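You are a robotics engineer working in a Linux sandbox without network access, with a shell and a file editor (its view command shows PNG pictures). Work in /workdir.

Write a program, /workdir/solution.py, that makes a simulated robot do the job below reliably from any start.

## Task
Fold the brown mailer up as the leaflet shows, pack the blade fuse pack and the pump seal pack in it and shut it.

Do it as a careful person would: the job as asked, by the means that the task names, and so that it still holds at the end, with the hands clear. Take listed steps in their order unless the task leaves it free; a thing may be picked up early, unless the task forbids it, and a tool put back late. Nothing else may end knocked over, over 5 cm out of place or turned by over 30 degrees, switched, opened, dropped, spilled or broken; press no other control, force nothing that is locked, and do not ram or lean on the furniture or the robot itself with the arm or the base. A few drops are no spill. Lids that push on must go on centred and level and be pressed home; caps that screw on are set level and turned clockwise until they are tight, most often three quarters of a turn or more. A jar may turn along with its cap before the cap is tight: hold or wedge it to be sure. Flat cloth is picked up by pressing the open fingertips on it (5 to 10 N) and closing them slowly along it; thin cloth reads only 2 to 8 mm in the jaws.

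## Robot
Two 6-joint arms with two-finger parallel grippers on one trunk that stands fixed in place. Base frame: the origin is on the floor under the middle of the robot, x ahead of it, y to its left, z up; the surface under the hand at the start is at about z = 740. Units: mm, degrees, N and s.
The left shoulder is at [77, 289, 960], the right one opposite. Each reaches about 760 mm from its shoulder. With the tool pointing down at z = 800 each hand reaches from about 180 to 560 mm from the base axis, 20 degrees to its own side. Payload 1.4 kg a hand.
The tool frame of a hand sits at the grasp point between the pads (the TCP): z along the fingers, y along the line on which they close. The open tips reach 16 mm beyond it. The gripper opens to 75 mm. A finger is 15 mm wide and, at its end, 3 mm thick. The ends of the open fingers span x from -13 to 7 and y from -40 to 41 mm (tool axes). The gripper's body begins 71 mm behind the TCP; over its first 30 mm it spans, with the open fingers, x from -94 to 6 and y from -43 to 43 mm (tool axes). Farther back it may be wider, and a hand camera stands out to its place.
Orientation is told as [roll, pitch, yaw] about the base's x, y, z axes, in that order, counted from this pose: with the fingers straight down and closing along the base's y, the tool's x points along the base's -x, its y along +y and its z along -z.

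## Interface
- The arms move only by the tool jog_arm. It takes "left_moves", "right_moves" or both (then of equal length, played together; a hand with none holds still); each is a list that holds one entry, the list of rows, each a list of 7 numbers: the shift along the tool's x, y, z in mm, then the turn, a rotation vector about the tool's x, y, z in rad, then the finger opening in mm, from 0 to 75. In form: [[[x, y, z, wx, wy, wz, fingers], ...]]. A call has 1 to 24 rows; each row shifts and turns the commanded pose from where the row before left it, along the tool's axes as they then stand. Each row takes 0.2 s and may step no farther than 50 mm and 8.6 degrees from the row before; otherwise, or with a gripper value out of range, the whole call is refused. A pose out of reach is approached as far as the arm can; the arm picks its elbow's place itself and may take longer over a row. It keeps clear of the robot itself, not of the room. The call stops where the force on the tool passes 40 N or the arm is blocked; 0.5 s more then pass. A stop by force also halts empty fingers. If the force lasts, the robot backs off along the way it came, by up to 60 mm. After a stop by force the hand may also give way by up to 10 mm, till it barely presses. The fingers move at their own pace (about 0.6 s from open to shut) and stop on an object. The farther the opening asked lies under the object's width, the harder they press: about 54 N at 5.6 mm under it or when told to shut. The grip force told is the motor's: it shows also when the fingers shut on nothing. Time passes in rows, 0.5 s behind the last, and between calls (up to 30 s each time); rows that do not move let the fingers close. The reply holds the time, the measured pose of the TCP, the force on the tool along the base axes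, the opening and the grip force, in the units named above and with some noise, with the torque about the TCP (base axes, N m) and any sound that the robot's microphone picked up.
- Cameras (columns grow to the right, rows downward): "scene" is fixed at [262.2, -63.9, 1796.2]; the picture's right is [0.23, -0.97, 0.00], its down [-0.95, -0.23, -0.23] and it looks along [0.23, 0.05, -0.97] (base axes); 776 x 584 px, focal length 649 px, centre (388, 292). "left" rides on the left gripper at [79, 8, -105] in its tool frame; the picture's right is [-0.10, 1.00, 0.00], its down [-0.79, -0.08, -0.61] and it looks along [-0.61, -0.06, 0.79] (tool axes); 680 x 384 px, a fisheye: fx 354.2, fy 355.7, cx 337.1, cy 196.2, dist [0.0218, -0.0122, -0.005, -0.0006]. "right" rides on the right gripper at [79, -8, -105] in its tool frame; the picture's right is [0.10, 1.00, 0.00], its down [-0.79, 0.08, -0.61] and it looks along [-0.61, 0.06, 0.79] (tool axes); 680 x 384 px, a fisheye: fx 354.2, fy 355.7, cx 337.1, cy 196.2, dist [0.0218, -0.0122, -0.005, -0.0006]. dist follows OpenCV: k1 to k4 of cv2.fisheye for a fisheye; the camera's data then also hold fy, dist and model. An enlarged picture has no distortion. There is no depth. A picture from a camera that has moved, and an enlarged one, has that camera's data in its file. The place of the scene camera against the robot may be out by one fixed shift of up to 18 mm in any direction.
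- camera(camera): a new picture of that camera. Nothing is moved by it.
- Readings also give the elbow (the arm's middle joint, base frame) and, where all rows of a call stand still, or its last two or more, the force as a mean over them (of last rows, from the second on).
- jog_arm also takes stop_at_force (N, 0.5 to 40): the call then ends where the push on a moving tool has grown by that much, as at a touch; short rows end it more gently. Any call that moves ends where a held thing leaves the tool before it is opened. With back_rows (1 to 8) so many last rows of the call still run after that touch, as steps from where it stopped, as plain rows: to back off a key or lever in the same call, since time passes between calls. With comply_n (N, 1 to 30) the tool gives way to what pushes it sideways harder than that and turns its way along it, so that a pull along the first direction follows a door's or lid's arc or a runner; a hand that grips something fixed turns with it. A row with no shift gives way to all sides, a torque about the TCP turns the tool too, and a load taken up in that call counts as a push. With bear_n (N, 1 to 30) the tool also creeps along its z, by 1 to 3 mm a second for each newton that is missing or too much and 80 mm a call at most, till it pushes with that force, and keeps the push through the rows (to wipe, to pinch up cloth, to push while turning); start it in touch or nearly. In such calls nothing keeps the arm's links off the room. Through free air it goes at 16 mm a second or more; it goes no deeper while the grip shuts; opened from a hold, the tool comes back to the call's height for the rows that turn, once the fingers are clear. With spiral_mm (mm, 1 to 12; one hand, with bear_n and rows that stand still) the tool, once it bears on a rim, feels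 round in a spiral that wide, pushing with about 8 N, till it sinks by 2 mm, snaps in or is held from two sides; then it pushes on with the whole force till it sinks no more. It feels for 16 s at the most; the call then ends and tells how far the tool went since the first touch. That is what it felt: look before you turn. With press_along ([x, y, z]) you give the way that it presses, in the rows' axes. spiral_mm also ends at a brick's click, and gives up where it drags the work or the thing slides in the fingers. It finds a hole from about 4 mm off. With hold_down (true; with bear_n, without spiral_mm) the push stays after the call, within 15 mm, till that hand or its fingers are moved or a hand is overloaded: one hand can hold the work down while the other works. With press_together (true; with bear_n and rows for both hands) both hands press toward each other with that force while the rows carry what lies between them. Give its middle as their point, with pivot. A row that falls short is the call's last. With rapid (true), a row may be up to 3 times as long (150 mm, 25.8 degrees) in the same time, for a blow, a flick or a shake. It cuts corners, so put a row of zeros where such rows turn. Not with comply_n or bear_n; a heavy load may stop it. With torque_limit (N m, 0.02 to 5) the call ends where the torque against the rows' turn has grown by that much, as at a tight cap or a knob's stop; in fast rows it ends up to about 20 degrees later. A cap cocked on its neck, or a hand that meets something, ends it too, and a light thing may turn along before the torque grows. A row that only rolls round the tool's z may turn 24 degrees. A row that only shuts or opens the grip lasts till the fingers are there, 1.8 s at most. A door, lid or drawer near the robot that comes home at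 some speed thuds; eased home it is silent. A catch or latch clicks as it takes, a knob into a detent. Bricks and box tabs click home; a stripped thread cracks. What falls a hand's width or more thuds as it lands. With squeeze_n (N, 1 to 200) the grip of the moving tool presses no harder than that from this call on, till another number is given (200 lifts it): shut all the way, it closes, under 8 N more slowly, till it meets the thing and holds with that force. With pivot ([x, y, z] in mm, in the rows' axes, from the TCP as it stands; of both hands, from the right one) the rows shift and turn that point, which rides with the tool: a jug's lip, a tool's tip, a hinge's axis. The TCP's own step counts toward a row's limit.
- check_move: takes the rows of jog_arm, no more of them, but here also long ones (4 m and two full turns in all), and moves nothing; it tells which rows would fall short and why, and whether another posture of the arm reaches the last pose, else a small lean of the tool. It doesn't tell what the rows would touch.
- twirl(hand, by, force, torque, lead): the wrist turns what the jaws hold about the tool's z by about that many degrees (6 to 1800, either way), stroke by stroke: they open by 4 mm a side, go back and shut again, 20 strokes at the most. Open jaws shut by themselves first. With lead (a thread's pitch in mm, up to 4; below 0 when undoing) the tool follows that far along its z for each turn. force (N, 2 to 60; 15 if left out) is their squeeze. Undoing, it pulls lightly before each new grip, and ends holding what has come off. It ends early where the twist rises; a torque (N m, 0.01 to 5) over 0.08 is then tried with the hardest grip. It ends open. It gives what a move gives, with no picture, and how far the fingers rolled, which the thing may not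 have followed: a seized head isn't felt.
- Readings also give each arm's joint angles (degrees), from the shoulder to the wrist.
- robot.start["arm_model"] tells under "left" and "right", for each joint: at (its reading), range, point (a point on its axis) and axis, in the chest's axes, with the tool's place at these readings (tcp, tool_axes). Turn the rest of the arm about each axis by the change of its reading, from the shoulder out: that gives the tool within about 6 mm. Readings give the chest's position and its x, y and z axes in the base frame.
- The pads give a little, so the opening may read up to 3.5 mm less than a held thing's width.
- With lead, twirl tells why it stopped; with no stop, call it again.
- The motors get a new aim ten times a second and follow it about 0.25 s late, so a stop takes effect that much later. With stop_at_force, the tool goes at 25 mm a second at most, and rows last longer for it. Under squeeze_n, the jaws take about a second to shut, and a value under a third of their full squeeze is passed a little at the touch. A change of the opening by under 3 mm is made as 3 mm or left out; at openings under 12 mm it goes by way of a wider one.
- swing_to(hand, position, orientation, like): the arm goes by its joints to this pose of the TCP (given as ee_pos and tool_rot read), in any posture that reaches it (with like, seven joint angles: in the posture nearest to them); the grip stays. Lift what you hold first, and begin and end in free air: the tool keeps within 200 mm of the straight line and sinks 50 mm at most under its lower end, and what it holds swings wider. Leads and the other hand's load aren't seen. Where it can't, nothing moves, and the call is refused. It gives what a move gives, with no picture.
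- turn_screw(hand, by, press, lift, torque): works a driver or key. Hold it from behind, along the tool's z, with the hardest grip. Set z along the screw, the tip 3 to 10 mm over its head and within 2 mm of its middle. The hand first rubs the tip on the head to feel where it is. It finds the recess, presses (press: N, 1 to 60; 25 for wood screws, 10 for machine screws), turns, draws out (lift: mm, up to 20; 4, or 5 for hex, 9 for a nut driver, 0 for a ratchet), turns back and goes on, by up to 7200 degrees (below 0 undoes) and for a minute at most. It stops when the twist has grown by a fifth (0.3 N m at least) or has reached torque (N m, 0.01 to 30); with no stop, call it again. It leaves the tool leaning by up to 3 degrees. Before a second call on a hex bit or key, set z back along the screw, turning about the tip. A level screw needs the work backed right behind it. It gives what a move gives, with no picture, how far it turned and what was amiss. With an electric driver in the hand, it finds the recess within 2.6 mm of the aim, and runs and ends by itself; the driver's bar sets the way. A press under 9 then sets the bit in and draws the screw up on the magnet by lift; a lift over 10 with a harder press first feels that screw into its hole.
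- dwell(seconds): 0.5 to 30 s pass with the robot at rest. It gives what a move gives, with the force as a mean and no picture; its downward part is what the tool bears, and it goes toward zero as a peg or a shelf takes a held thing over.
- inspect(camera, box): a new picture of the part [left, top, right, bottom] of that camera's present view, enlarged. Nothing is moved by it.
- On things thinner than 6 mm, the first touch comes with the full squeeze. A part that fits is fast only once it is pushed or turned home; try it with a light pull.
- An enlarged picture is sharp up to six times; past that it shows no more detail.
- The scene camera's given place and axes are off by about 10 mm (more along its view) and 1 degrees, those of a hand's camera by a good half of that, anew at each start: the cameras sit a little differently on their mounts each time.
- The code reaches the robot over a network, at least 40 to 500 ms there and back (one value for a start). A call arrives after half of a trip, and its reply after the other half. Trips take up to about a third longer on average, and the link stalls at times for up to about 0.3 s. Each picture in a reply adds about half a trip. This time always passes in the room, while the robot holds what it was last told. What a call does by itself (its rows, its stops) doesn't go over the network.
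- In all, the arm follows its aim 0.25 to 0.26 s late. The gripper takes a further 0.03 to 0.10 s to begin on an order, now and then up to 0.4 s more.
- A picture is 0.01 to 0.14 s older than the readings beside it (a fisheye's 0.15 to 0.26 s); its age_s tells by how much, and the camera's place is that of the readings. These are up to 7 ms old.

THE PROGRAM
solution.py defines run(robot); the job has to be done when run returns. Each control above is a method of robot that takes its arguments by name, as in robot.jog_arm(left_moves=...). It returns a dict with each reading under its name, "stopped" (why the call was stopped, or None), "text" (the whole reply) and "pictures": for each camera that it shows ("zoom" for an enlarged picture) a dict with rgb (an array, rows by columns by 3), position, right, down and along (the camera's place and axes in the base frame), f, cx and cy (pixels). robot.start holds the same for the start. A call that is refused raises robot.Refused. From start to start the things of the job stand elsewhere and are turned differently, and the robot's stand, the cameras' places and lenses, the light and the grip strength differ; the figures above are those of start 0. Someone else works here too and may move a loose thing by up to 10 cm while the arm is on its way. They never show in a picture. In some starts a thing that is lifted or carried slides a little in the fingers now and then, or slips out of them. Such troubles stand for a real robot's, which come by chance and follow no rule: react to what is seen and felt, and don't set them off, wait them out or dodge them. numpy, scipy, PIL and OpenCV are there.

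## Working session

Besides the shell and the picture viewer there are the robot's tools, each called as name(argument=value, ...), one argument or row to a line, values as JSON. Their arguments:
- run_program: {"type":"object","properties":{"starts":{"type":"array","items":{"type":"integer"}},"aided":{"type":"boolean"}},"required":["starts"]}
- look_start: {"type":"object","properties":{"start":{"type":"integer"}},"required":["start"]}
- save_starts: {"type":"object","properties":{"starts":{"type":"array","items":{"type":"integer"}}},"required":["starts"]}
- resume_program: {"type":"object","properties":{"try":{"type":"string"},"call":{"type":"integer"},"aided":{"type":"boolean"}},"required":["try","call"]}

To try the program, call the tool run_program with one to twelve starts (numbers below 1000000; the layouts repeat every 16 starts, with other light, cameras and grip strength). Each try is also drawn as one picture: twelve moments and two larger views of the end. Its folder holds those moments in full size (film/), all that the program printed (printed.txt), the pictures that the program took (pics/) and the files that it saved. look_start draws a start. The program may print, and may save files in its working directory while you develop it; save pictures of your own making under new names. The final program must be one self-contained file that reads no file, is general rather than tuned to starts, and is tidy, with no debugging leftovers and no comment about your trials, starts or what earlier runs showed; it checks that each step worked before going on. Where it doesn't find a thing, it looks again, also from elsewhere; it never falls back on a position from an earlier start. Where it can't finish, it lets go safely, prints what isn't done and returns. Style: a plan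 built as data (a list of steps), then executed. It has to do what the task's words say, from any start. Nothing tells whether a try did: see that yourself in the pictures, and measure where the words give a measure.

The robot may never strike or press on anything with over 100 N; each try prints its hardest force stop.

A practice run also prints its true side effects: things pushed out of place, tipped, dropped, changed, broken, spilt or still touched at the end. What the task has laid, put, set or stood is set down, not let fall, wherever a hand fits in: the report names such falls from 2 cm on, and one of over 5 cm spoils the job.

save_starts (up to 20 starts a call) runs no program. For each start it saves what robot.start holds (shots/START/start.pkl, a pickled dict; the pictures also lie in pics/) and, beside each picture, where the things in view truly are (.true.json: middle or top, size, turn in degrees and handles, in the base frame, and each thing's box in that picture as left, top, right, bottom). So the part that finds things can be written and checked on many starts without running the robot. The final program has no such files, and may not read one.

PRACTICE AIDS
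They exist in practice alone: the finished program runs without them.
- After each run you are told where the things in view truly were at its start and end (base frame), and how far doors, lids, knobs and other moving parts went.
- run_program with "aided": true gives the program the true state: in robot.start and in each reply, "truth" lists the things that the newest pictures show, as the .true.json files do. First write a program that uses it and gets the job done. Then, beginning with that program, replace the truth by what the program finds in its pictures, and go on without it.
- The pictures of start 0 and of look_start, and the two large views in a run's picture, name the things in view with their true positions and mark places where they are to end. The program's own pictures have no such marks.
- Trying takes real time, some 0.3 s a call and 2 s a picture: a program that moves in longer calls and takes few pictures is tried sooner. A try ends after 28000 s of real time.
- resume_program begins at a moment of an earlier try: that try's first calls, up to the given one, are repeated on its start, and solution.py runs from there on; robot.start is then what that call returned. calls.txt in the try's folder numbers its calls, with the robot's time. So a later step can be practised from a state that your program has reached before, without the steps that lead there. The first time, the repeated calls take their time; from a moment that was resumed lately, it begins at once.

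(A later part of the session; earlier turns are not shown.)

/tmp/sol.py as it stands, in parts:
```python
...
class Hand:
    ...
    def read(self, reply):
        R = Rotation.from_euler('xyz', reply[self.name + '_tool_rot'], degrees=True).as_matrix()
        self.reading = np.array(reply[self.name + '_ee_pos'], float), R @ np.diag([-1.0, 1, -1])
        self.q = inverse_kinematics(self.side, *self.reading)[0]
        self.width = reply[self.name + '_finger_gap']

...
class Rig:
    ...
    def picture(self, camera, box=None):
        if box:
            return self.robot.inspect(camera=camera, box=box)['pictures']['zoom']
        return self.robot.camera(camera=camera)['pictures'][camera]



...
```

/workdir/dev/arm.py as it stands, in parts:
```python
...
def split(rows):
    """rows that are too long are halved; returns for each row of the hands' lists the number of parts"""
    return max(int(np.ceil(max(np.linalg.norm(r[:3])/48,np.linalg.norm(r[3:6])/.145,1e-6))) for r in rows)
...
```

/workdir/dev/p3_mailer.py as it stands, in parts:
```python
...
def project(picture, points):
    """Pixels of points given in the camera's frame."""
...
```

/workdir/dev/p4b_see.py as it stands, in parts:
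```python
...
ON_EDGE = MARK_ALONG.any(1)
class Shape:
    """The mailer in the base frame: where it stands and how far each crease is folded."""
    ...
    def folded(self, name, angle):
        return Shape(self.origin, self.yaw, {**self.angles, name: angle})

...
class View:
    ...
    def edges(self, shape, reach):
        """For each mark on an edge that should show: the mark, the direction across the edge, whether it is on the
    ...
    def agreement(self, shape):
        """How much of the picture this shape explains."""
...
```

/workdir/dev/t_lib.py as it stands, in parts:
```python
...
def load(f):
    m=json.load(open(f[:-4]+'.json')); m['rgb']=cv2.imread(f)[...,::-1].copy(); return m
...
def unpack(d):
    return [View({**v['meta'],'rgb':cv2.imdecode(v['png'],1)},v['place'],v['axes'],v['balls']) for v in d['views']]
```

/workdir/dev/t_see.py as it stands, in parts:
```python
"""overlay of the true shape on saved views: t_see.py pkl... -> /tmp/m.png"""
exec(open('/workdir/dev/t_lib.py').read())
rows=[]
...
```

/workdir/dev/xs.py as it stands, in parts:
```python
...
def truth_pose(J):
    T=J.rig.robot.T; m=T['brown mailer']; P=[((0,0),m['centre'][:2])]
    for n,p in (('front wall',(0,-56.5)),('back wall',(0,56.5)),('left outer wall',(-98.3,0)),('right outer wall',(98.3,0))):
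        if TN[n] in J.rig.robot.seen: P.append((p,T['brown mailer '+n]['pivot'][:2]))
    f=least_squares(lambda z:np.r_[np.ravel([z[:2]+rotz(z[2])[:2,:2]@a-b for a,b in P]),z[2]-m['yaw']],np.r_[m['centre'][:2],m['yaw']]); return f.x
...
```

View /tmp/m.png

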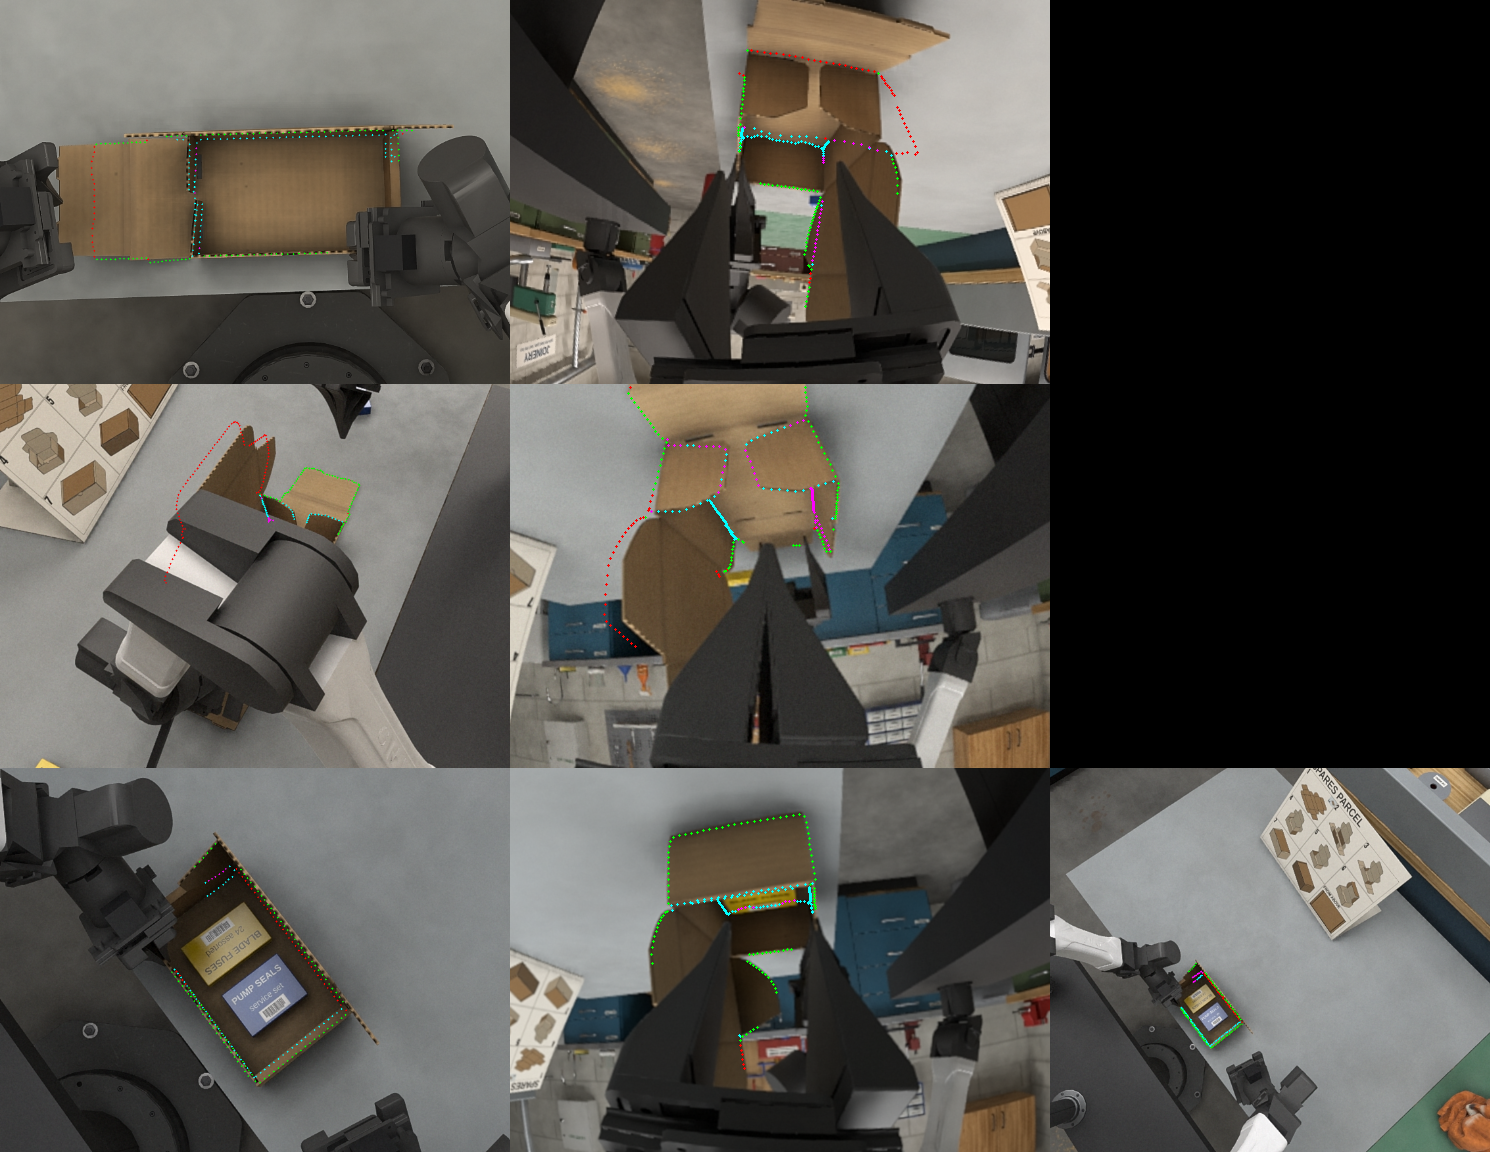

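```bash
cd /workdir; ls runs/07[0-6]*/see_*.pkl runs/062*/see_*.pkl | wc -l; cat > /tmp/t6.py <<'E'
exec(open('/workdir/dev/t_lib.py').read())
def parts(self,shape):
    strength, faces = self.edges(shape, 3)[3], np.flatnonzero(~ON_EDGE)
    e=(np.minimum(strength.max(1), 1) - 0.55).sum() if len(strength) else 0
    return round(e), round(self.agreement(shape)-e), len(strength)
for f,name,rng in (('runs/076_start3/see_0387.pkl','left outer',range(-5,60,5)),('runs/076_start6/see_0231.pkl','back',range(65,120,5))):
    d=pickle.load(open(f,'rb')); V=unpack(d); S=Shape(*d['after']); print(f, d['seen'], {k:round(v) for k,v in S.angles.items()})
    for a in rng: print(a,[parts(v,S.folded(name,a)) for v in V])
E
python3 /tmp/t6.py
```

```text
391
runs/076_start3/see_0387.pkl {'right back ear', 'right front ear', 'right top', 'lid', 'back', 'left inner', 'right inner', 'right outer', 'right wing', 'front', 'left top', 'left wing'} {'front': 91, 'back': 85, 'lid': 10, 'tuck': 0, 'left front ear': 92, 'left back ear': 83, 'left wing': 3, 'left outer': 1, 'left top': 1, 'left inner': 1, 'right front ear': 90, 'right back ear': 90, 'right wing': 1, 'right outer': 90, 'right top': 90, 'right inner': 90}
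-5 [(61, 113, 240), (70, 75, 264)]
0 [(62, 112, 238), (70, 77, 267)]
5 [(61, 110, 235), (66, 74, 272)]
10 [(62, 108, 235), (69, 72, 273)]
15 [(63, 107, 236), (72, 70, 281)]
20 [(61, 106, 235), (79, 73, 273)]
25 [(61, 105, 235), (57, 73, 299)]
30 [(62, 105, 240), (56, 67, 309)]
35 [(55, 105, 251), (76, 65, 236)]
40 [(54, 104, 254), (45, 56, 270)]
45 [(51, 102, 260), (22, 50, 264)]
50 [(49, 102, 263), (26, 41, 224)]
55 [(50, 99, 266), (2, 33, 163)]
runs/076_start6/see_0231.pkl {'right back ear', 'left outer', 'right front ear', 'left front ear', 'right top', 'left inner', 'right inner', 'right outer', 'right wing', 'left top', 'left wing', 'left back ear'} {'front': 77, 'back': 106, 'lid': 8, 'tuck': 0, 'left front ear': -2, 'left back ear': -3, 'left wing': -2, 'left outer': -2, 'left top': 1, 'left inner': 1, 'right front ear': 91, 'right back ear': 95, 'right wing': 2, 'right outer': -3, 'right top': 2, 'right inner': 2}
65 [(-18, -193, 221), (-4, 26, 272)]
70 [(-25, -155, 215), (1, 51, 266)]
75 [(-20, -106, 212), (15, 65, 256)]
80 [(10, -53, 208), (44, 78, 263)]
85 [(-2, -26, 203), (47, 82, 250)]
90 [(-15, -14, 240), (29, 76, 241)]
95 [(-26, -7, 234), (12, 71, 270)]
100 [(-18, 8, 200), (8, 66, 275)]
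105 [(24, 24, 94), (9, 62, 262)]
110 [(2, 25, 139), (13, 59, 240)]
115 [(-14, 22, 168), (9, 56, 218)]
```

```bash
cd /workdir; cat > /tmp/t7.py <<'E'
exec(open('/workdir/dev/t_lib.py').read())
ims=[]
for f,k in [a.split(':') for a in sys.argv[1:]]:
    d=pickle.load(open(f,'rb')); v=unpack(d)[int(k)]; im=v.picture['rgb'][...,::-1].copy()
    for b in v.balls:
        c=(b[:3]-v.place)@v.axes
        if c[2]<20: continue
        px=project(v.picture,c[None])[0]; r=v.picture['f']*b[3]/np.linalg.norm(c)
        cv2.circle(im,tuple(np.int32(px)),int(r),(0,0,255),1)
    print(f,v.place,im.shape)
    ims.append(cv2.resize(im,(660,497)))
ims+= [np.zeros_like(ims[0])]*(len(ims)%2)
cv2.imwrite('/tmp/m.png',np.vstack([np.hstack(ims[i:i+2]) for i in range(0,len(ims),2)]))
E
python3 /tmp/t7.py runs/076_start6/see_0231.pkl:0 runs/076_start6/see_0263.pkl:2 runs/076_start6/see_0245.pkl:2 runs/076_start8/see_0567.pkl:2; python3 - <<'E'
import pickle,numpy as np
for n in range(16):
    try:
        p=pickle.load(open(f'/workdir/shots/{n}/start.pkl','rb'))['pictures']['scene']; print(n,np.round(p['position']),round(p['f']))
    except Exception as e: print(n,e)
E
```

```text
runs/076_start6/see_0231.pkl [ 124.2  445.9 1505.3] (584, 776, 3)
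runs/076_start6/see_0263.pkl [ 124.2  445.9 1505.3] (584, 776, 3)
runs/076_start6/see_0245.pkl [ 324.3 -326.4  913.4] (384, 680, 3)
runs/076_start8/see_0567.pkl [ 362.5 -150.  1780.5] (584, 776, 3)
0 [ 262.  -64. 1796.] 649
1 [ 178. -269. 1775.] 508
2 [ 339. -207. 1797.] 519
3 [ 359.  -19. 1805.] 660
4 [ 247. -156. 1817.] 774
5 [ 361.  -54. 1764.] 630
6 [ 108.  464. 1518.] 580
7 [ 413. -190. 1797.] 506
8 [ 334. -135. 1764.] 537
9 [ 318.  -56. 1775.] 674
10 [ 247. -104. 1795.] 600
11 [ 240.  -85. 1810.] 445
12 [ 190. -233. 1769.] 463
13 [ 240. -169. 1802.] 406
14 [ 156. -193. 2165.] 665
15 [ 182.  126. 1744.] 668
```

View /tmp/m.png

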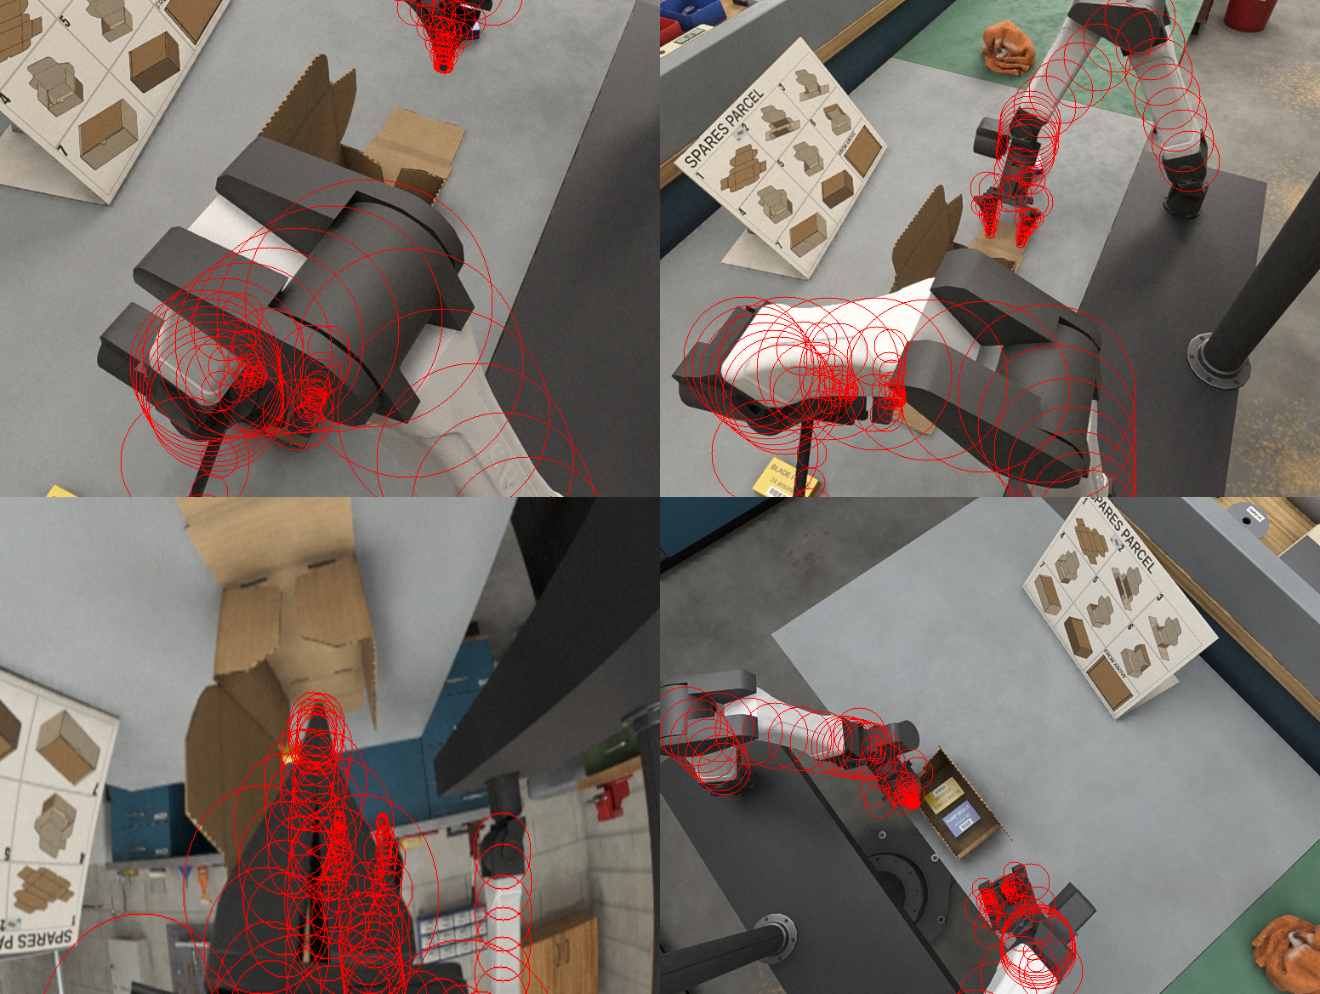

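```bash
cd /workdir; ls; ls dev; wc -l dev/p*.py; cat dev/p1_geom.py dev/p2_arm.py
```

```text
__pycache__
bak
dev
old
pics
runs
shots
solution.py
start0
arm.py
build.sh
clr.py
core.py
dbg.py
ed.py
exp.py
fake.py
flatfit.py
kin.py
mk.sh
model.py
mont.py
old1
p1_geom.py
p2_arm.py
p3_mailer.py
p4_vision.py
p4b_see.py
p5_base.py
p6_steps.py
t_lib.py
t_old.py
t_search.py
t_see.py
tm.py
xs.py
   61 dev/p1_geom.py
  285 dev/p2_arm.py
   78 dev/p3_mailer.py
  104 dev/p4_vision.py
  239 dev/p4b_see.py
  288 dev/p5_base.py
  594 dev/p6_steps.py
 1649 total
"""Fold a flat mailer into a box, pack two small packs in it and shut it, with two soft arms.

Work is planned in the mailer's frame: u along the box to the right, v toward the lid, w up, from the
middle of its floor. Moves are written for the right hand and mirrored for the left one.
"""
import itertools
import re

import cv2
import numpy as np
from scipy.optimize import least_squares
from scipy.spatial.transform import Rotation

TABLE = 740.0
UP = np.array([0.0, 0.0, 1.0])
SIDE = {'left': -1, 'right': 1}
OTHER = {'left': 'right', 'right': 'left'}


class Failed(Exception):
    """A step did not work."""


# ---------------------------------------------------------------- geometry

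def vec(*parts):
    return np.array(parts, float)


def unit(v):
    return np.asarray(v, float) / np.linalg.norm(v)


def rot(v):
    return Rotation.from_rotvec(v).as_matrix()


def rotvec(R):
    return Rotation.from_matrix(R).as_rotvec()


def rotz(degrees):
    return rot(UP * np.radians(degrees))


def cos(degrees):
    return np.cos(np.radians(degrees))


def sin(degrees):
    return np.sin(np.radians(degrees))


def attitude(side, roll, out=0.0, forward=0.0, over=0.0):
    """Tool axes in the mailer's frame. The tool points down; at roll 0 it closes along u with its camera
    toward the robot, at roll 90 along v with its camera outward. It then leans outward and toward the robot,
    and last is turned over toward the robot about u."""
    down = np.array([[0.0, -1, 0], [-1, 0, 0], [0, 0, -1]])
    R = rot(np.radians([over, 0, 0])) @ rot(np.radians([forward, out, 0])) @ rotz(roll) @ down
    return np.diag([side, 1, 1]) @ R @ np.diag([1, side, 1])


# ---------------------------------------------------------------- the arms

LIMITS = np.array([[-148, 173], [-88, 118], [2, 175], [-88, 88], [2, 178], [-118, 118]], float)
UPPER_ARM, FOREARM, WRIST_LINK, ELBOW_BEND = 264.0, 252.2, 74.0, np.radians(13.75)
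WRIST = vec(-44, 0, -166)
STIFFNESS = np.radians([80, 80, 80, 10, 10, 10])    # N m per degree
FRICTION = vec(0.33, 1.25, 0.85, 0.9, 0.65, 0.6)    # degrees by which a moving joint trails its command
DROOP = vec(0, -0.08, -0.2, 0.05, 0, 0)
SAG = vec(0, 0.06, 0.1, 0.25, 0.3, 0)               # degrees per N m that the readings do not show
SLACK = vec(0.2, 0.04, 0, 0.02, 0.08, 0.07)
ROW_TIME = 0.2
CHEST = 170, 875                                    # the robot's chest fills what is behind this x and under this z
HULL = np.array([(0, 0, 16)] + [(x, y, z) for x, half, z in ((6, 60, -50), (-94, 45, -60), (100, 22, -98), (100, 22, -125),
                                                             (-44, 35, -170)) for y in (-half, half)], float)


def forward_kinematics(side, q):
    """TCP, tool axes, and each joint's axis and a point on it."""
    q1, q2, q3, q4, q5, q6 = np.radians(q)
    out = vec(np.cos(q1), side * np.sin(q1), 0)
    across = vec(-out[1], out[0], 0)

    def way(a):
        return out * np.sin(a) + UP * np.cos(a)

    foot = vec(60, -300 * side, 960)
    shoulder = foot + 20 * out
    elbow = shoulder + UPPER_ARM * way(q2)
    knuckle = elbow + FOREARM * way(q2 + q3 - ELBOW_BEND)
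    link, normal = way(q2 + q3 + q4), way(q2 + q3 + q4 - np.pi / 2)
    wrist = knuckle + WRIST_LINK * link
    z = link * np.sin(q5) + side * across * np.cos(q5)
    x = -normal * np.cos(q6) - side * np.cross(z, normal) * np.sin(q6)
    R = np.c_[x, np.cross(z, x), z]
    axes = np.array([side * UP, across, across, across, -side * normal, side * z])
    return wrist - R @ WRIST, R, axes, np.array([foot, shoulder, elbow, knuckle, wrist, wrist])


def inverse_kinematics(side, p, R):
    """Joint angles, and their least margin to a limit in degrees (below zero: out of reach)."""
    v = p + R @ WRIST - vec(60, -300 * side, 960)
    out = unit([v[0], v[1], 0])
    z = R[:, 2]
    a = np.arctan2(z @ out, z[2]) % (2 * np.pi)
    link, normal = out * np.sin(a) + UP * np.cos(a), UP * np.sin(a) - out * np.cos(a)
    q5 = np.arctan2(z @ link, side * z @ np.cross(UP, out))
    q6 = np.arctan2(-side * R[:, 0] @ np.cross(z, normal), -R[:, 0] @ normal)
    w = v - 20 * out - WRIST_LINK * link
    reach = np.hypot(w @ out, w[2])
    bend = np.arccos(np.clip((reach ** 2 - UPPER_ARM ** 2 - FOREARM ** 2) / (2 * UPPER_ARM * FOREARM), -1, 1))
    q2 = np.arctan2(w @ out, w[2]) % (2 * np.pi)
    q2 -= np.arctan2(FOREARM * np.sin(bend), UPPER_ARM + FOREARM * np.cos(bend))
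    q3 = bend + ELBOW_BEND
    q = np.degrees([side * np.arctan2(v[1], v[0]), q2, q3, a - q2 - q3, q5, q6])
    return q, min((q - LIMITS[:, 0]).min(), (LIMITS[:, 1] - q).min(), (505 - reach) / 2)


def levers(side, q, point):
    """Joint torques in N m for each newton along the base's axes at a point of the tool."""
    p, R, axes, origins = forward_kinematics(side, q)
    return np.cross(axes, (p + R @ point - origins) / 1000)


def weight_torques(side, q):
    p, R, axes, at = forward_kinematics(side, q)
    masses = ((1.2, (at[1] + at[2]) / 2, 2), (1.0, (at[2] + at[3]) / 2, 3), (0.45, at[3], 3), (0.4, at[4], 4),
              (0.75, p + R @ vec(-44, 0, -90), 6))
    torques = np.zeros(6)
    for mass, centre, joints in masses:
        torques[:joints] -= 9.81 * mass * np.cross(axes, (centre - at) / 1000)[:joints, 2]
    return torques


class Aim:
    """Where a fingertip is to be in the base frame, and the force it is to exert there.
    finger: -1 or 1 for the tip on that side of the tool's y, 0 for the middle between the tips."""

    def __init__(self, tip, R, gap, finger=0, push=(0, 0, 0), pace=150.0):
        self.tip, self.R, self.gap, self.finger, self.pace = np.array(tip, float), R, gap, finger, pace
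        self.push = np.array(push, float)

    @property
    def point(self):
        return vec(1, self.finger * self.gap / 2, 16)

    @property
    def tcp(self):
        return self.tip - self.R @ self.point

    def margin(self, side):
        """How freely the arm takes this pose: below zero it meets a joint's limit or the robot's chest."""
        hull = self.tcp + HULL @ self.R.T
        clear = np.maximum(hull[:, 0] - CHEST[0], hull[:, 2] - CHEST[1]).min()
        q, slack = inverse_kinematics(side, self.tcp, self.R)
        return min(slack, q[4] - 12, clear / 3)

    def by_finger(self, finger):
        shift = self.R[:, 1] * (finger - self.finger) * self.gap / 2
        return Aim(self.tip + shift, self.R, self.gap, finger, self.push, self.pace)

    def rows_to(self, goal):
        start = self.by_finger(goal.finger)
        step = goal.pace * ROW_TIME
        turn = np.linalg.norm(rotvec(start.R.T @ goal.R))
        load = np.linalg.norm((goal.push - start.push) * vec(1, 1, 0.3))
        return int(np.ceil(max(1, np.linalg.norm(goal.tip - start.tip) / step, turn / min(0.13, step / 70), load / 1.2,
                               abs(goal.gap - start.gap) / 20 * abs(goal.finger))))

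    def toward(self, goal, rows):
        start = self.by_finger(goal.finger)
        turn = rotvec(start.R.T @ goal.R)
        for t in np.arange(1, rows + 1) / rows:
            yield Aim(start.tip + t * (goal.tip - start.tip), start.R @ rot(t * turn),
                      start.gap + t * (goal.gap - start.gap), goal.finger,
                      start.push + t * (goal.push - start.push), goal.pace)


class Hand:
    """One arm, with what is known of the difference between its readings and its true pose."""

    def __init__(self, name, reply):
        self.name, self.side = name, SIDE[name]
        self.offset, self.sag, self.slack, self.heading = np.zeros(6), SAG, SLACK, np.zeros(6)
        self.read(reply)
        self.opening = float(min(75, self.width))
        self.command, self.aim = self.reading, Aim(*self.reading, self.opening)
        self.aim = self.here()
        place, axes = camera_pose(reply['pictures'][name])
        p, R = self.reading
        self.lens = self.mount = R.T @ (place - p), rot(rotvec(R.T @ axes))

    def read(self, reply):
        R = Rotation.from_euler('xyz', reply[self.name + '_tool_rot'], degrees=True).as_matrix()
        self.reading = np.array(reply[self.name + '_ee_pos'], float), R @ np.diag([-1.0, 1, -1])
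        self.q = inverse_kinematics(self.side, *self.reading)[0]
        self.width = reply[self.name + '_finger_gap']

    def flex(self, q, heading, load=0.0):
        return self.offset + self.sag * (weight_torques(self.side, q) - load) - self.slack * heading

    def joints(self):
        return self.q + self.flex(self.q, self.heading, levers(self.side, self.q, self.aim.point) @ self.aim.push)

    def pose(self):
        return forward_kinematics(self.side, self.joints())[:2]

    def here(self, finger=0):
        p, R = self.pose()
        return Aim(p + R @ vec(1, 0, 16), R, self.opening).by_finger(finger)

    def camera(self):
        p, R = self.pose()
        return p + R @ self.lens[0], R @ self.lens[1]

    def balls(self, whole=True):
        """Rows of centre and radius of balls that cover the gripper; if whole, also its camera and the arm."""
        parts = [(x, y, -80, 34) for x in (-70, -20) for y in (-45, 0, 45)]
        for z, thick, back in ((11, 3, -9), (0, 5, -20), (-13, 9, -32), (-28, 16, -46), (-46, 26, -80)):
            parts += [(x, side * (self.width + thick) / 2, z, thick / 2 + 8) for side in (-1, 1)
                      for x in np.linspace(2, back + 4, 4)]
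        if whole:
            parts += [(87, 0, -115, 30), (55, 0, -120, 18), (25, 0, -120, 18), (-44, 0, -125, 48), (0, 0, -190, 55)]
        parts, (p, R) = np.array(parts, float), self.pose()
        parts[:, :3] = p + parts[:, :3] @ R.T
        joints = forward_kinematics(self.side, self.q)[3]
        links = [(*point, 58) for a, b in zip(joints[1:4], joints[2:5]) for point in np.linspace(a, b, 7)]
        return np.r_[parts, links] if whole else parts

    def commands(self, aims):
        """For each aim the pose to command: ahead of it by the joints' friction and by their give under its push."""
        before = inverse_kinematics(self.side, self.aim.tcp, self.aim.R)[0]
        load = levers(self.side, before, self.aim.point) @ self.aim.push
        heading, opening = self.heading, self.opening
        for k, aim in enumerate(aims):
            q = inverse_kinematics(self.side, aim.tcp, aim.R)[0]
            torque = levers(self.side, q, aim.point) @ aim.push
            travel = q - (before if k else self.joints())
            heading = np.where(np.abs(torque - load) > 0.03, np.sign(torque - load), heading)
            heading = np.where(np.abs(travel) > (0.015 if k else 0.12), np.sign(travel), heading)
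            before, load = q, torque
            q = q - self.flex(q, heading, torque) + DROOP + FRICTION * heading + torque / STIFFNESS
            final = aims[-1].gap
            if abs(aim.gap - opening) >= 3 and (aim.gap == final or abs(aim.gap - final) >= 3):
                opening = float(aim.gap)
            yield forward_kinematics(self.side, q)[:2], aim, heading, opening


def jog_rows(start, goal, opening, count):
    (p0, R0), (p1, R1) = start, goal
    shift, turn = R0.T @ (p1 - p0) / count, rotvec(R0.T @ R1) / count
    return [[*map(float, rot(-k * turn) @ shift), *map(float, turn), opening] for k in range(count)]


def jog_count(start, goal):
    (p0, R0), (p1, R1) = start, goal
    return int(np.ceil(max(np.linalg.norm(p1 - p0) / 48, np.linalg.norm(rotvec(R0.T @ R1)) / 0.145, 1)))


class Rig:
    """Both arms and the cameras."""

    def __init__(self, robot):
        self.robot = robot
        self.hands = {name: Hand(name, robot.start) for name in SIDE}
        self.clicks = 0

    def take(self, reply):
        for hand in self.hands.values():
            hand.read(reply)
        self.clicks += reply['text'].count('click')
        return reply

    def move(self, paths, carrying=False, **options):
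        """Lead each hand through its list of aims, both in step. False if the robot stopped on the way."""
        aims = {name: [self.hands[name].aim] for name in paths}
        for k in range(max(map(len, paths.values()))):
            goals = {name: path[min(k, len(path) - 1)] for name, path in paths.items()}
            rows = max(aims[name][-1].rows_to(goal) for name, goal in goals.items())
            for name, goal in goals.items():
                aims[name] += aims[name][-1].toward(goal, rows)
        steps = list(zip(*[self.hands[name].commands(aims[name][1:]) for name in paths]))
        hands = [self.hands[name] for name in paths]
        while steps:
            rows, sent = {hand.name: [] for hand in hands}, []
            while steps:
                count = max(jog_count(hand.command, step[0]) for hand, step in zip(hands, steps[0]))
                if len(sent) + count > 24:
                    break
                sent += [steps[0]] * count
                for hand, step in zip(hands, steps.pop(0)):
                    rows[hand.name] += jog_rows(hand.command, step[0], step[3], count)
                    hand.command, hand.aim, hand.heading, hand.opening = step
            reply = self.jog(rows, **options)
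            slipped = re.search(r'row (\d+).*held thing left', reply['text'])
            if slipped and not carrying:
                steps = sent[int(slipped.group(1)) - 1:] + steps
            elif reply['stopped'] or 'out of reach' in reply['text']:
                return False
        return True

    def jog(self, rows, **options):
        reply = self.take(self.robot.jog_arm(**{name + '_moves': [part] for name, part in rows.items()}, **options))
        for hand in self.hands.values():
            if reply['stopped'] or f'{hand.name} hand out of reach' in reply['text']:
                self.restart(hand, reply, resume=hand.name not in rows)
        return reply

    def restart(self, hand, reply, resume):
        """Make the commanded pose known again, after a move that did not run as commanded; resume: push on as before."""
        hand.command = hand.reading
        try:
            self.take(self.robot.swing_to(hand=hand.name, position=reply[hand.name + '_ee_pos'],
                                          orientation=reply[hand.name + '_tool_rot'],
                                          like=reply[hand.name + '_joint angles']))
        except self.robot.Refused:
            pass
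        aim, hand.aim = hand.aim, hand.here()
        if resume and aim.push.any():
            self.move({hand.name: [aim]})

    def grip(self, name, opening, squeeze=200):
        """Move the fingers alone; the width at which they come to rest."""
        hand = self.hands[name]
        hand.aim = hand.aim.by_finger(0)
        hand.opening = hand.aim.gap = float(opening)
        for _ in range(3):
            before = hand.width
            self.jog({name: [[0.0] * 6 + [hand.opening]] * 2}, squeeze_n=squeeze)
            if abs(hand.width - before) < 1 or abs(hand.width - opening) < 3.5:
                break
        return hand.width

    def relax(self, name):
        """Let a hand stay where it has got to, without pushing."""
        self.move({name: [self.hands[name].here()]})

    def wait(self, seconds):
        self.take(self.robot.dwell(seconds=seconds))

    def picture(self, camera, box=None):
        if box:
            return self.robot.inspect(camera=camera, box=box)['pictures']['zoom']
        return self.robot.camera(camera=camera)['pictures'][camera]
```

```bash
cd /workdir; cat dev/p3_mailer.py dev/p4_vision.py
```

```text
# ---------------------------------------------------------------- the mailer

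CARD = 2.7
ENTRY = 62    # the lid's angle from which on the tuck flap is behind the front wall


def mirrored(outline):
    return [(-u, v) for u, v in outline[::-1]]


def symmetric(half):
    return half + mirrored(half)


def lay_out_panels():
    """name: (parent, a point on the crease, the crease's axis, the outline when flat)."""
    ear = [(95, 59.6), (143.5, 59.6), (147.6, 63.8), (147.6, 101.3), (122.8, 115.5), (95, 117.4)]
    panels = {
        'floor': (None, None, None, symmetric([(98.3, -56.5), (98.3, 56.5)])),
        'front': ('floor', (0, -56.5), (-1, 0), symmetric(
            [(0, -108.7), (5.7, -110.2), (9.5, -114.2), (11.5, -119.5), (95.8, -119.5), (95.8, -56.5)])[:-1]),
        'back': ('floor', (0, 56.5), (1, 0), symmetric([(95.8, 56.5), (95.8, 120)])),
        'lid': ('back', (0, 119.6), (1, 0), symmetric([(87.8, 119.6), (87.8, 229.2)])),
        'tuck': ('lid', (0, 229.2), (1, 0), symmetric(
            [(82.2, 229.2), (82.2, 263.6), (80.8, 270.5), (75.5, 278.4), (68.5, 282.9), (61.5, 284.4)])),
    }
    flaps = (
        ('front ear', 'front', 95, [(u, -v) for u, v in ear[::-1]]),
        ('back ear', 'back', 95, ear),
        ('wing', 'lid', 86.8, [(86.8, 121.8), (96.2, 123), (104, 126.2), (113.2, 132.5), (123, 142.2), (132.4, 154.2),
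                               (140.8, 168), (140.8, 202.8), (86.8, 222.4)]),
        ('outer', 'floor', 98.3, [(98.3, -56.7), (104.5, -58.2), (162.3, -58.2), (162.3, 58.2), (104.5, 58.2),
                                  (98.3, 56.7)]),
        ('top', 'outer', 161.3, [(161.3, -54), (168.1, -54), (168.1, 54), (161.3, 54)]),
        ('inner', 'top', 168.1, [(168.1, -53.8), (229.7, -50.8), (229.7, -41), (232.6, -38.4), (232.6, -20.8),
                                 (229.7, -18), (229.7, 18), (232.6, 20.8), (232.6, 38.4), (229.7, 41), (229.7, 50.8),
                                 (168.1, 53.8)]),
    )
    for name, side in SIDE.items():
        for flap, parent, crease, outline in flaps:
            panels[f'{name} {flap}'] = (parent if parent in panels else f'{name} {parent}', (crease * side, 0),
                                        (0, -side), outline if side > 0 else mirrored(outline))
    return panels


PANELS = lay_out_panels()


def panel_frames(angles):
    """For each panel the turn and shift that take it from the flat blank to where these crease angles put it."""
    frames = {'floor': (np.eye(3), np.zeros(3))}
    for name, (parent, point, axis, _) in PANELS.items():
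        if parent:
            R, t = frames[parent]
            fold, crease = rot(np.radians(angles.get(name, 0)) * vec(*axis, 0)), vec(*point, CARD / 2)
            frames[name] = R @ fold, t + R @ (crease - fold @ crease)
    return frames


# ---------------------------------------------------------------- cameras

def camera_pose(picture):
    return np.array(picture['position'], float), np.c_[picture['right'], picture['down'], picture['along']]


def project(picture, points):
    """Pixels of points given in the camera's frame."""
    x, y, z = np.moveaxis(points, -1, 0)
    if picture.get('model') == 'fisheye':
        radius = np.hypot(x, y) + 1e-9
        angle = np.arctan2(radius, z)
        scale = angle * np.polyval([*picture['dist'][::-1], 1], np.minimum(angle, 1.3) ** 2) / radius
    else:
        scale = 1 / np.maximum(z, 1e-3)
    return np.stack([picture['cx'] + picture['f'] * x * scale,
                     picture['cy'] + picture.get('fy', picture['f']) * y * scale], -1)


# ---------------------------------------------------------------- seeing the flat blank

def flat_rim():
    """Points on the outline of the flat blank, and the outward direction at each."""
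    outlines = [np.float32(panel[3]) for panel in PANELS.values()]
    points, normals = [], []
    for outline in outlines:
        for a, b in zip(outline, np.roll(outline, -1, 0)):
            length = np.linalg.norm(b - a)
            out, count = vec(b[1] - a[1], a[0] - b[0]) / length, int(np.ceil(length / 5))
            for t in (np.arange(count) + 0.5) / count if length > 4 else ():
                p = a + (b - a) * t
                if all(cv2.pointPolygonTest(other, tuple(map(float, p + out * d)), False) < 0
                       for other in outlines for d in (2, 5, 9)):
                    points.append([*p, CARD])
                    normals.append([*out, 0])
    return np.array(points), np.array(normals)


RIM, RIM_OUT = flat_rim()


def fit_flat(view, origin, M):
    """The camera's place and axes in the frame of the flat blank, fitted to its outline; None if that does not fit."""
    picture, place, axes, clear = view.picture, M.T @ (view.place - origin), M.T @ view.axes, view.clear(origin + RIM @ M.T)
    image = cv2.GaussianBlur(picture['rgb'].astype('f'), (0, 0), 0.7)
    brown, light = image[..., 0] - image[..., 2], image.mean(2)
    for reach in (45, 30, 18, 10, 6, 4, 3):
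        seen = project(picture, (RIM - place) @ axes)
        along = project(picture, (RIM + np.cross(UP, RIM_OUT) - place) @ axes) - seen
        out = np.c_[-along[:, 1], along[:, 0]] / np.linalg.norm(along, axis=1, keepdims=True)
        steps = np.arange(-reach - 5, reach + 5.1, 0.5)
        x, y = np.moveaxis((seen[:, None] + steps[:, None] * out[:, None]).astype('f'), -1, 0)
        colour, lit = cv2.remap(brown, x, y, 1, borderValue=np.nan), cv2.remap(light, x, y, 1) > 70
        drop = np.nan_to_num((colour[:, 8:-12] - colour[:, 12:-8]) * lit[:, 20:] * lit[:, :-20])
        steps = steps[10:-10]
        best = np.argmax(drop * (1 - 0.3 * np.abs(steps) / reach), 1)
        found = np.flatnonzero(clear & (drop[np.arange(len(best)), best] > 10) & (best > 0) & (best < len(steps) - 1))
        if len(found) < 30:
            return None
        a, b, c = (drop[found, best[found] + k] for k in (-1, 0, 1))
        shift = steps[best[found]] + 0.25 * np.clip((a - c) / (a - 2 * b + c - 1e-6), -1, 1)
        edge = seen[found] + out[found] * shift[:, None]

        def misfit(z):
            moved = project(picture, (RIM[found] - place - z[:3]) @ rot(z[3:] / 150) @ axes)
            return np.r_[((moved - edge) * out[found]).sum(1), z * 0.01 * reach]

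        fit = least_squares(misfit, np.zeros(6), loss='cauchy', f_scale=reach / 5)
        place, axes = place + fit.x[:3], rot(fit.x[3:] / 150) @ axes
    errors = np.abs(fit.fun[:-6])
    return (place, axes) if np.median(errors) < 0.45 and (errors < 1).sum() > 70 else None


def finger_tips(images, count):
    """Pixels of the fingertips: the tops of what is dark in all of these pictures."""
    left, top, zoom = 170, 90, 4
    light = np.max([image.mean(2) for image in images], 0)[top:230, left:520].astype('f')
    light = cv2.resize(cv2.GaussianBlur(light, (0, 0), 0.6), None, fx=zoom, fy=zoom, interpolation=cv2.INTER_CUBIC)
    level = cv2.threshold(np.clip(light, 0, 255).astype(np.uint8), 0, 255, cv2.THRESH_OTSU)[0]
    _, labels, stats, _ = cv2.connectedComponentsWithStats((light < level).astype(np.uint8))
    tips = []
    for label in 1 + np.argsort(-stats[1:, 4])[:count]:
        y, x = np.nonzero(labels == label)
        end = (y >= y.min() + zoom) & (y <= y.min() + 3 * zoom)
        tips.append([(x[end].mean() + 0.5) / zoom - 0.5 + left, (y.min() + 0.5) / zoom - 0.5 + top])
    return np.array(sorted(tips))


def calibrate(hands, views, tips, origin, yaw):
    """Fit each arm's joint errors and camera mount, and the blank's pose, to views of the blank.
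    views: for each hand a list of (joint angles, heading, camera place and axes in the blank's frame)."""
    corners = np.array([[6.5, -39, 16], [6.5, 39, 16], [6.5, 0, 16]])
    spread = np.r_[1, 1.5, 1.5, 2.5, 2, 3, [8] * 3, [0.5] * 3, 0.08, 0.12, 0.3, 0.5, 0.08]
    usual = np.array([np.r_[np.zeros(6), hand.mount[0], np.zeros(3), SAG[1:5], SLACK[0]] for hand in hands])
    tip = vec(1, 0, 16)

    def adopt(z):
        for hand, x in zip(hands, z[3:].reshape(len(hands), -1)):
            hand.offset, hand.lens = x[:6], (x[6:9], rot(np.radians(x[9:12])) @ hand.mount[1])
            hand.sag, hand.slack = np.r_[0, x[12:16], 0], np.r_[x[16], SLACK[1:]]

    def misfit(z):
        adopt(z)
        M, errors = rotz(z[2]), []
        for hand in hands:
            for q, heading, place, axes in views[hand.name]:
                p, R = forward_kinematics(hand.side, q + hand.flex(q, heading))[:2]
                seen = M @ axes @ hand.lens[1].T
                errors += [p + R @ tip - vec(*z[:2], TABLE) - M @ place - seen @ (tip - hand.lens[0]),
                           3 * np.degrees(rotvec(R @ seen.T))]
        for hand in hands:
            picture, pixels = tips[hand.name]
            errors.append(2 * (project(picture, (corners - hand.lens[0]) @ hand.lens[1]) - pixels).ravel())
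        return np.concatenate(errors + [(0.5 * (z[3:].reshape(usual.shape) - usual) / spread).ravel()])

    fit = least_squares(misfit, np.r_[origin[:2], yaw, usual.ravel()], loss='soft_l1', f_scale=1.5)
    adopt(fit.x)
    for hand in hands:
        hand.aim = hand.here()
    error = np.sqrt(np.mean(fit.fun[:6 * sum(map(len, views.values()))] ** 2))
    return vec(*fit.x[:2], TABLE), fit.x[2], error
```

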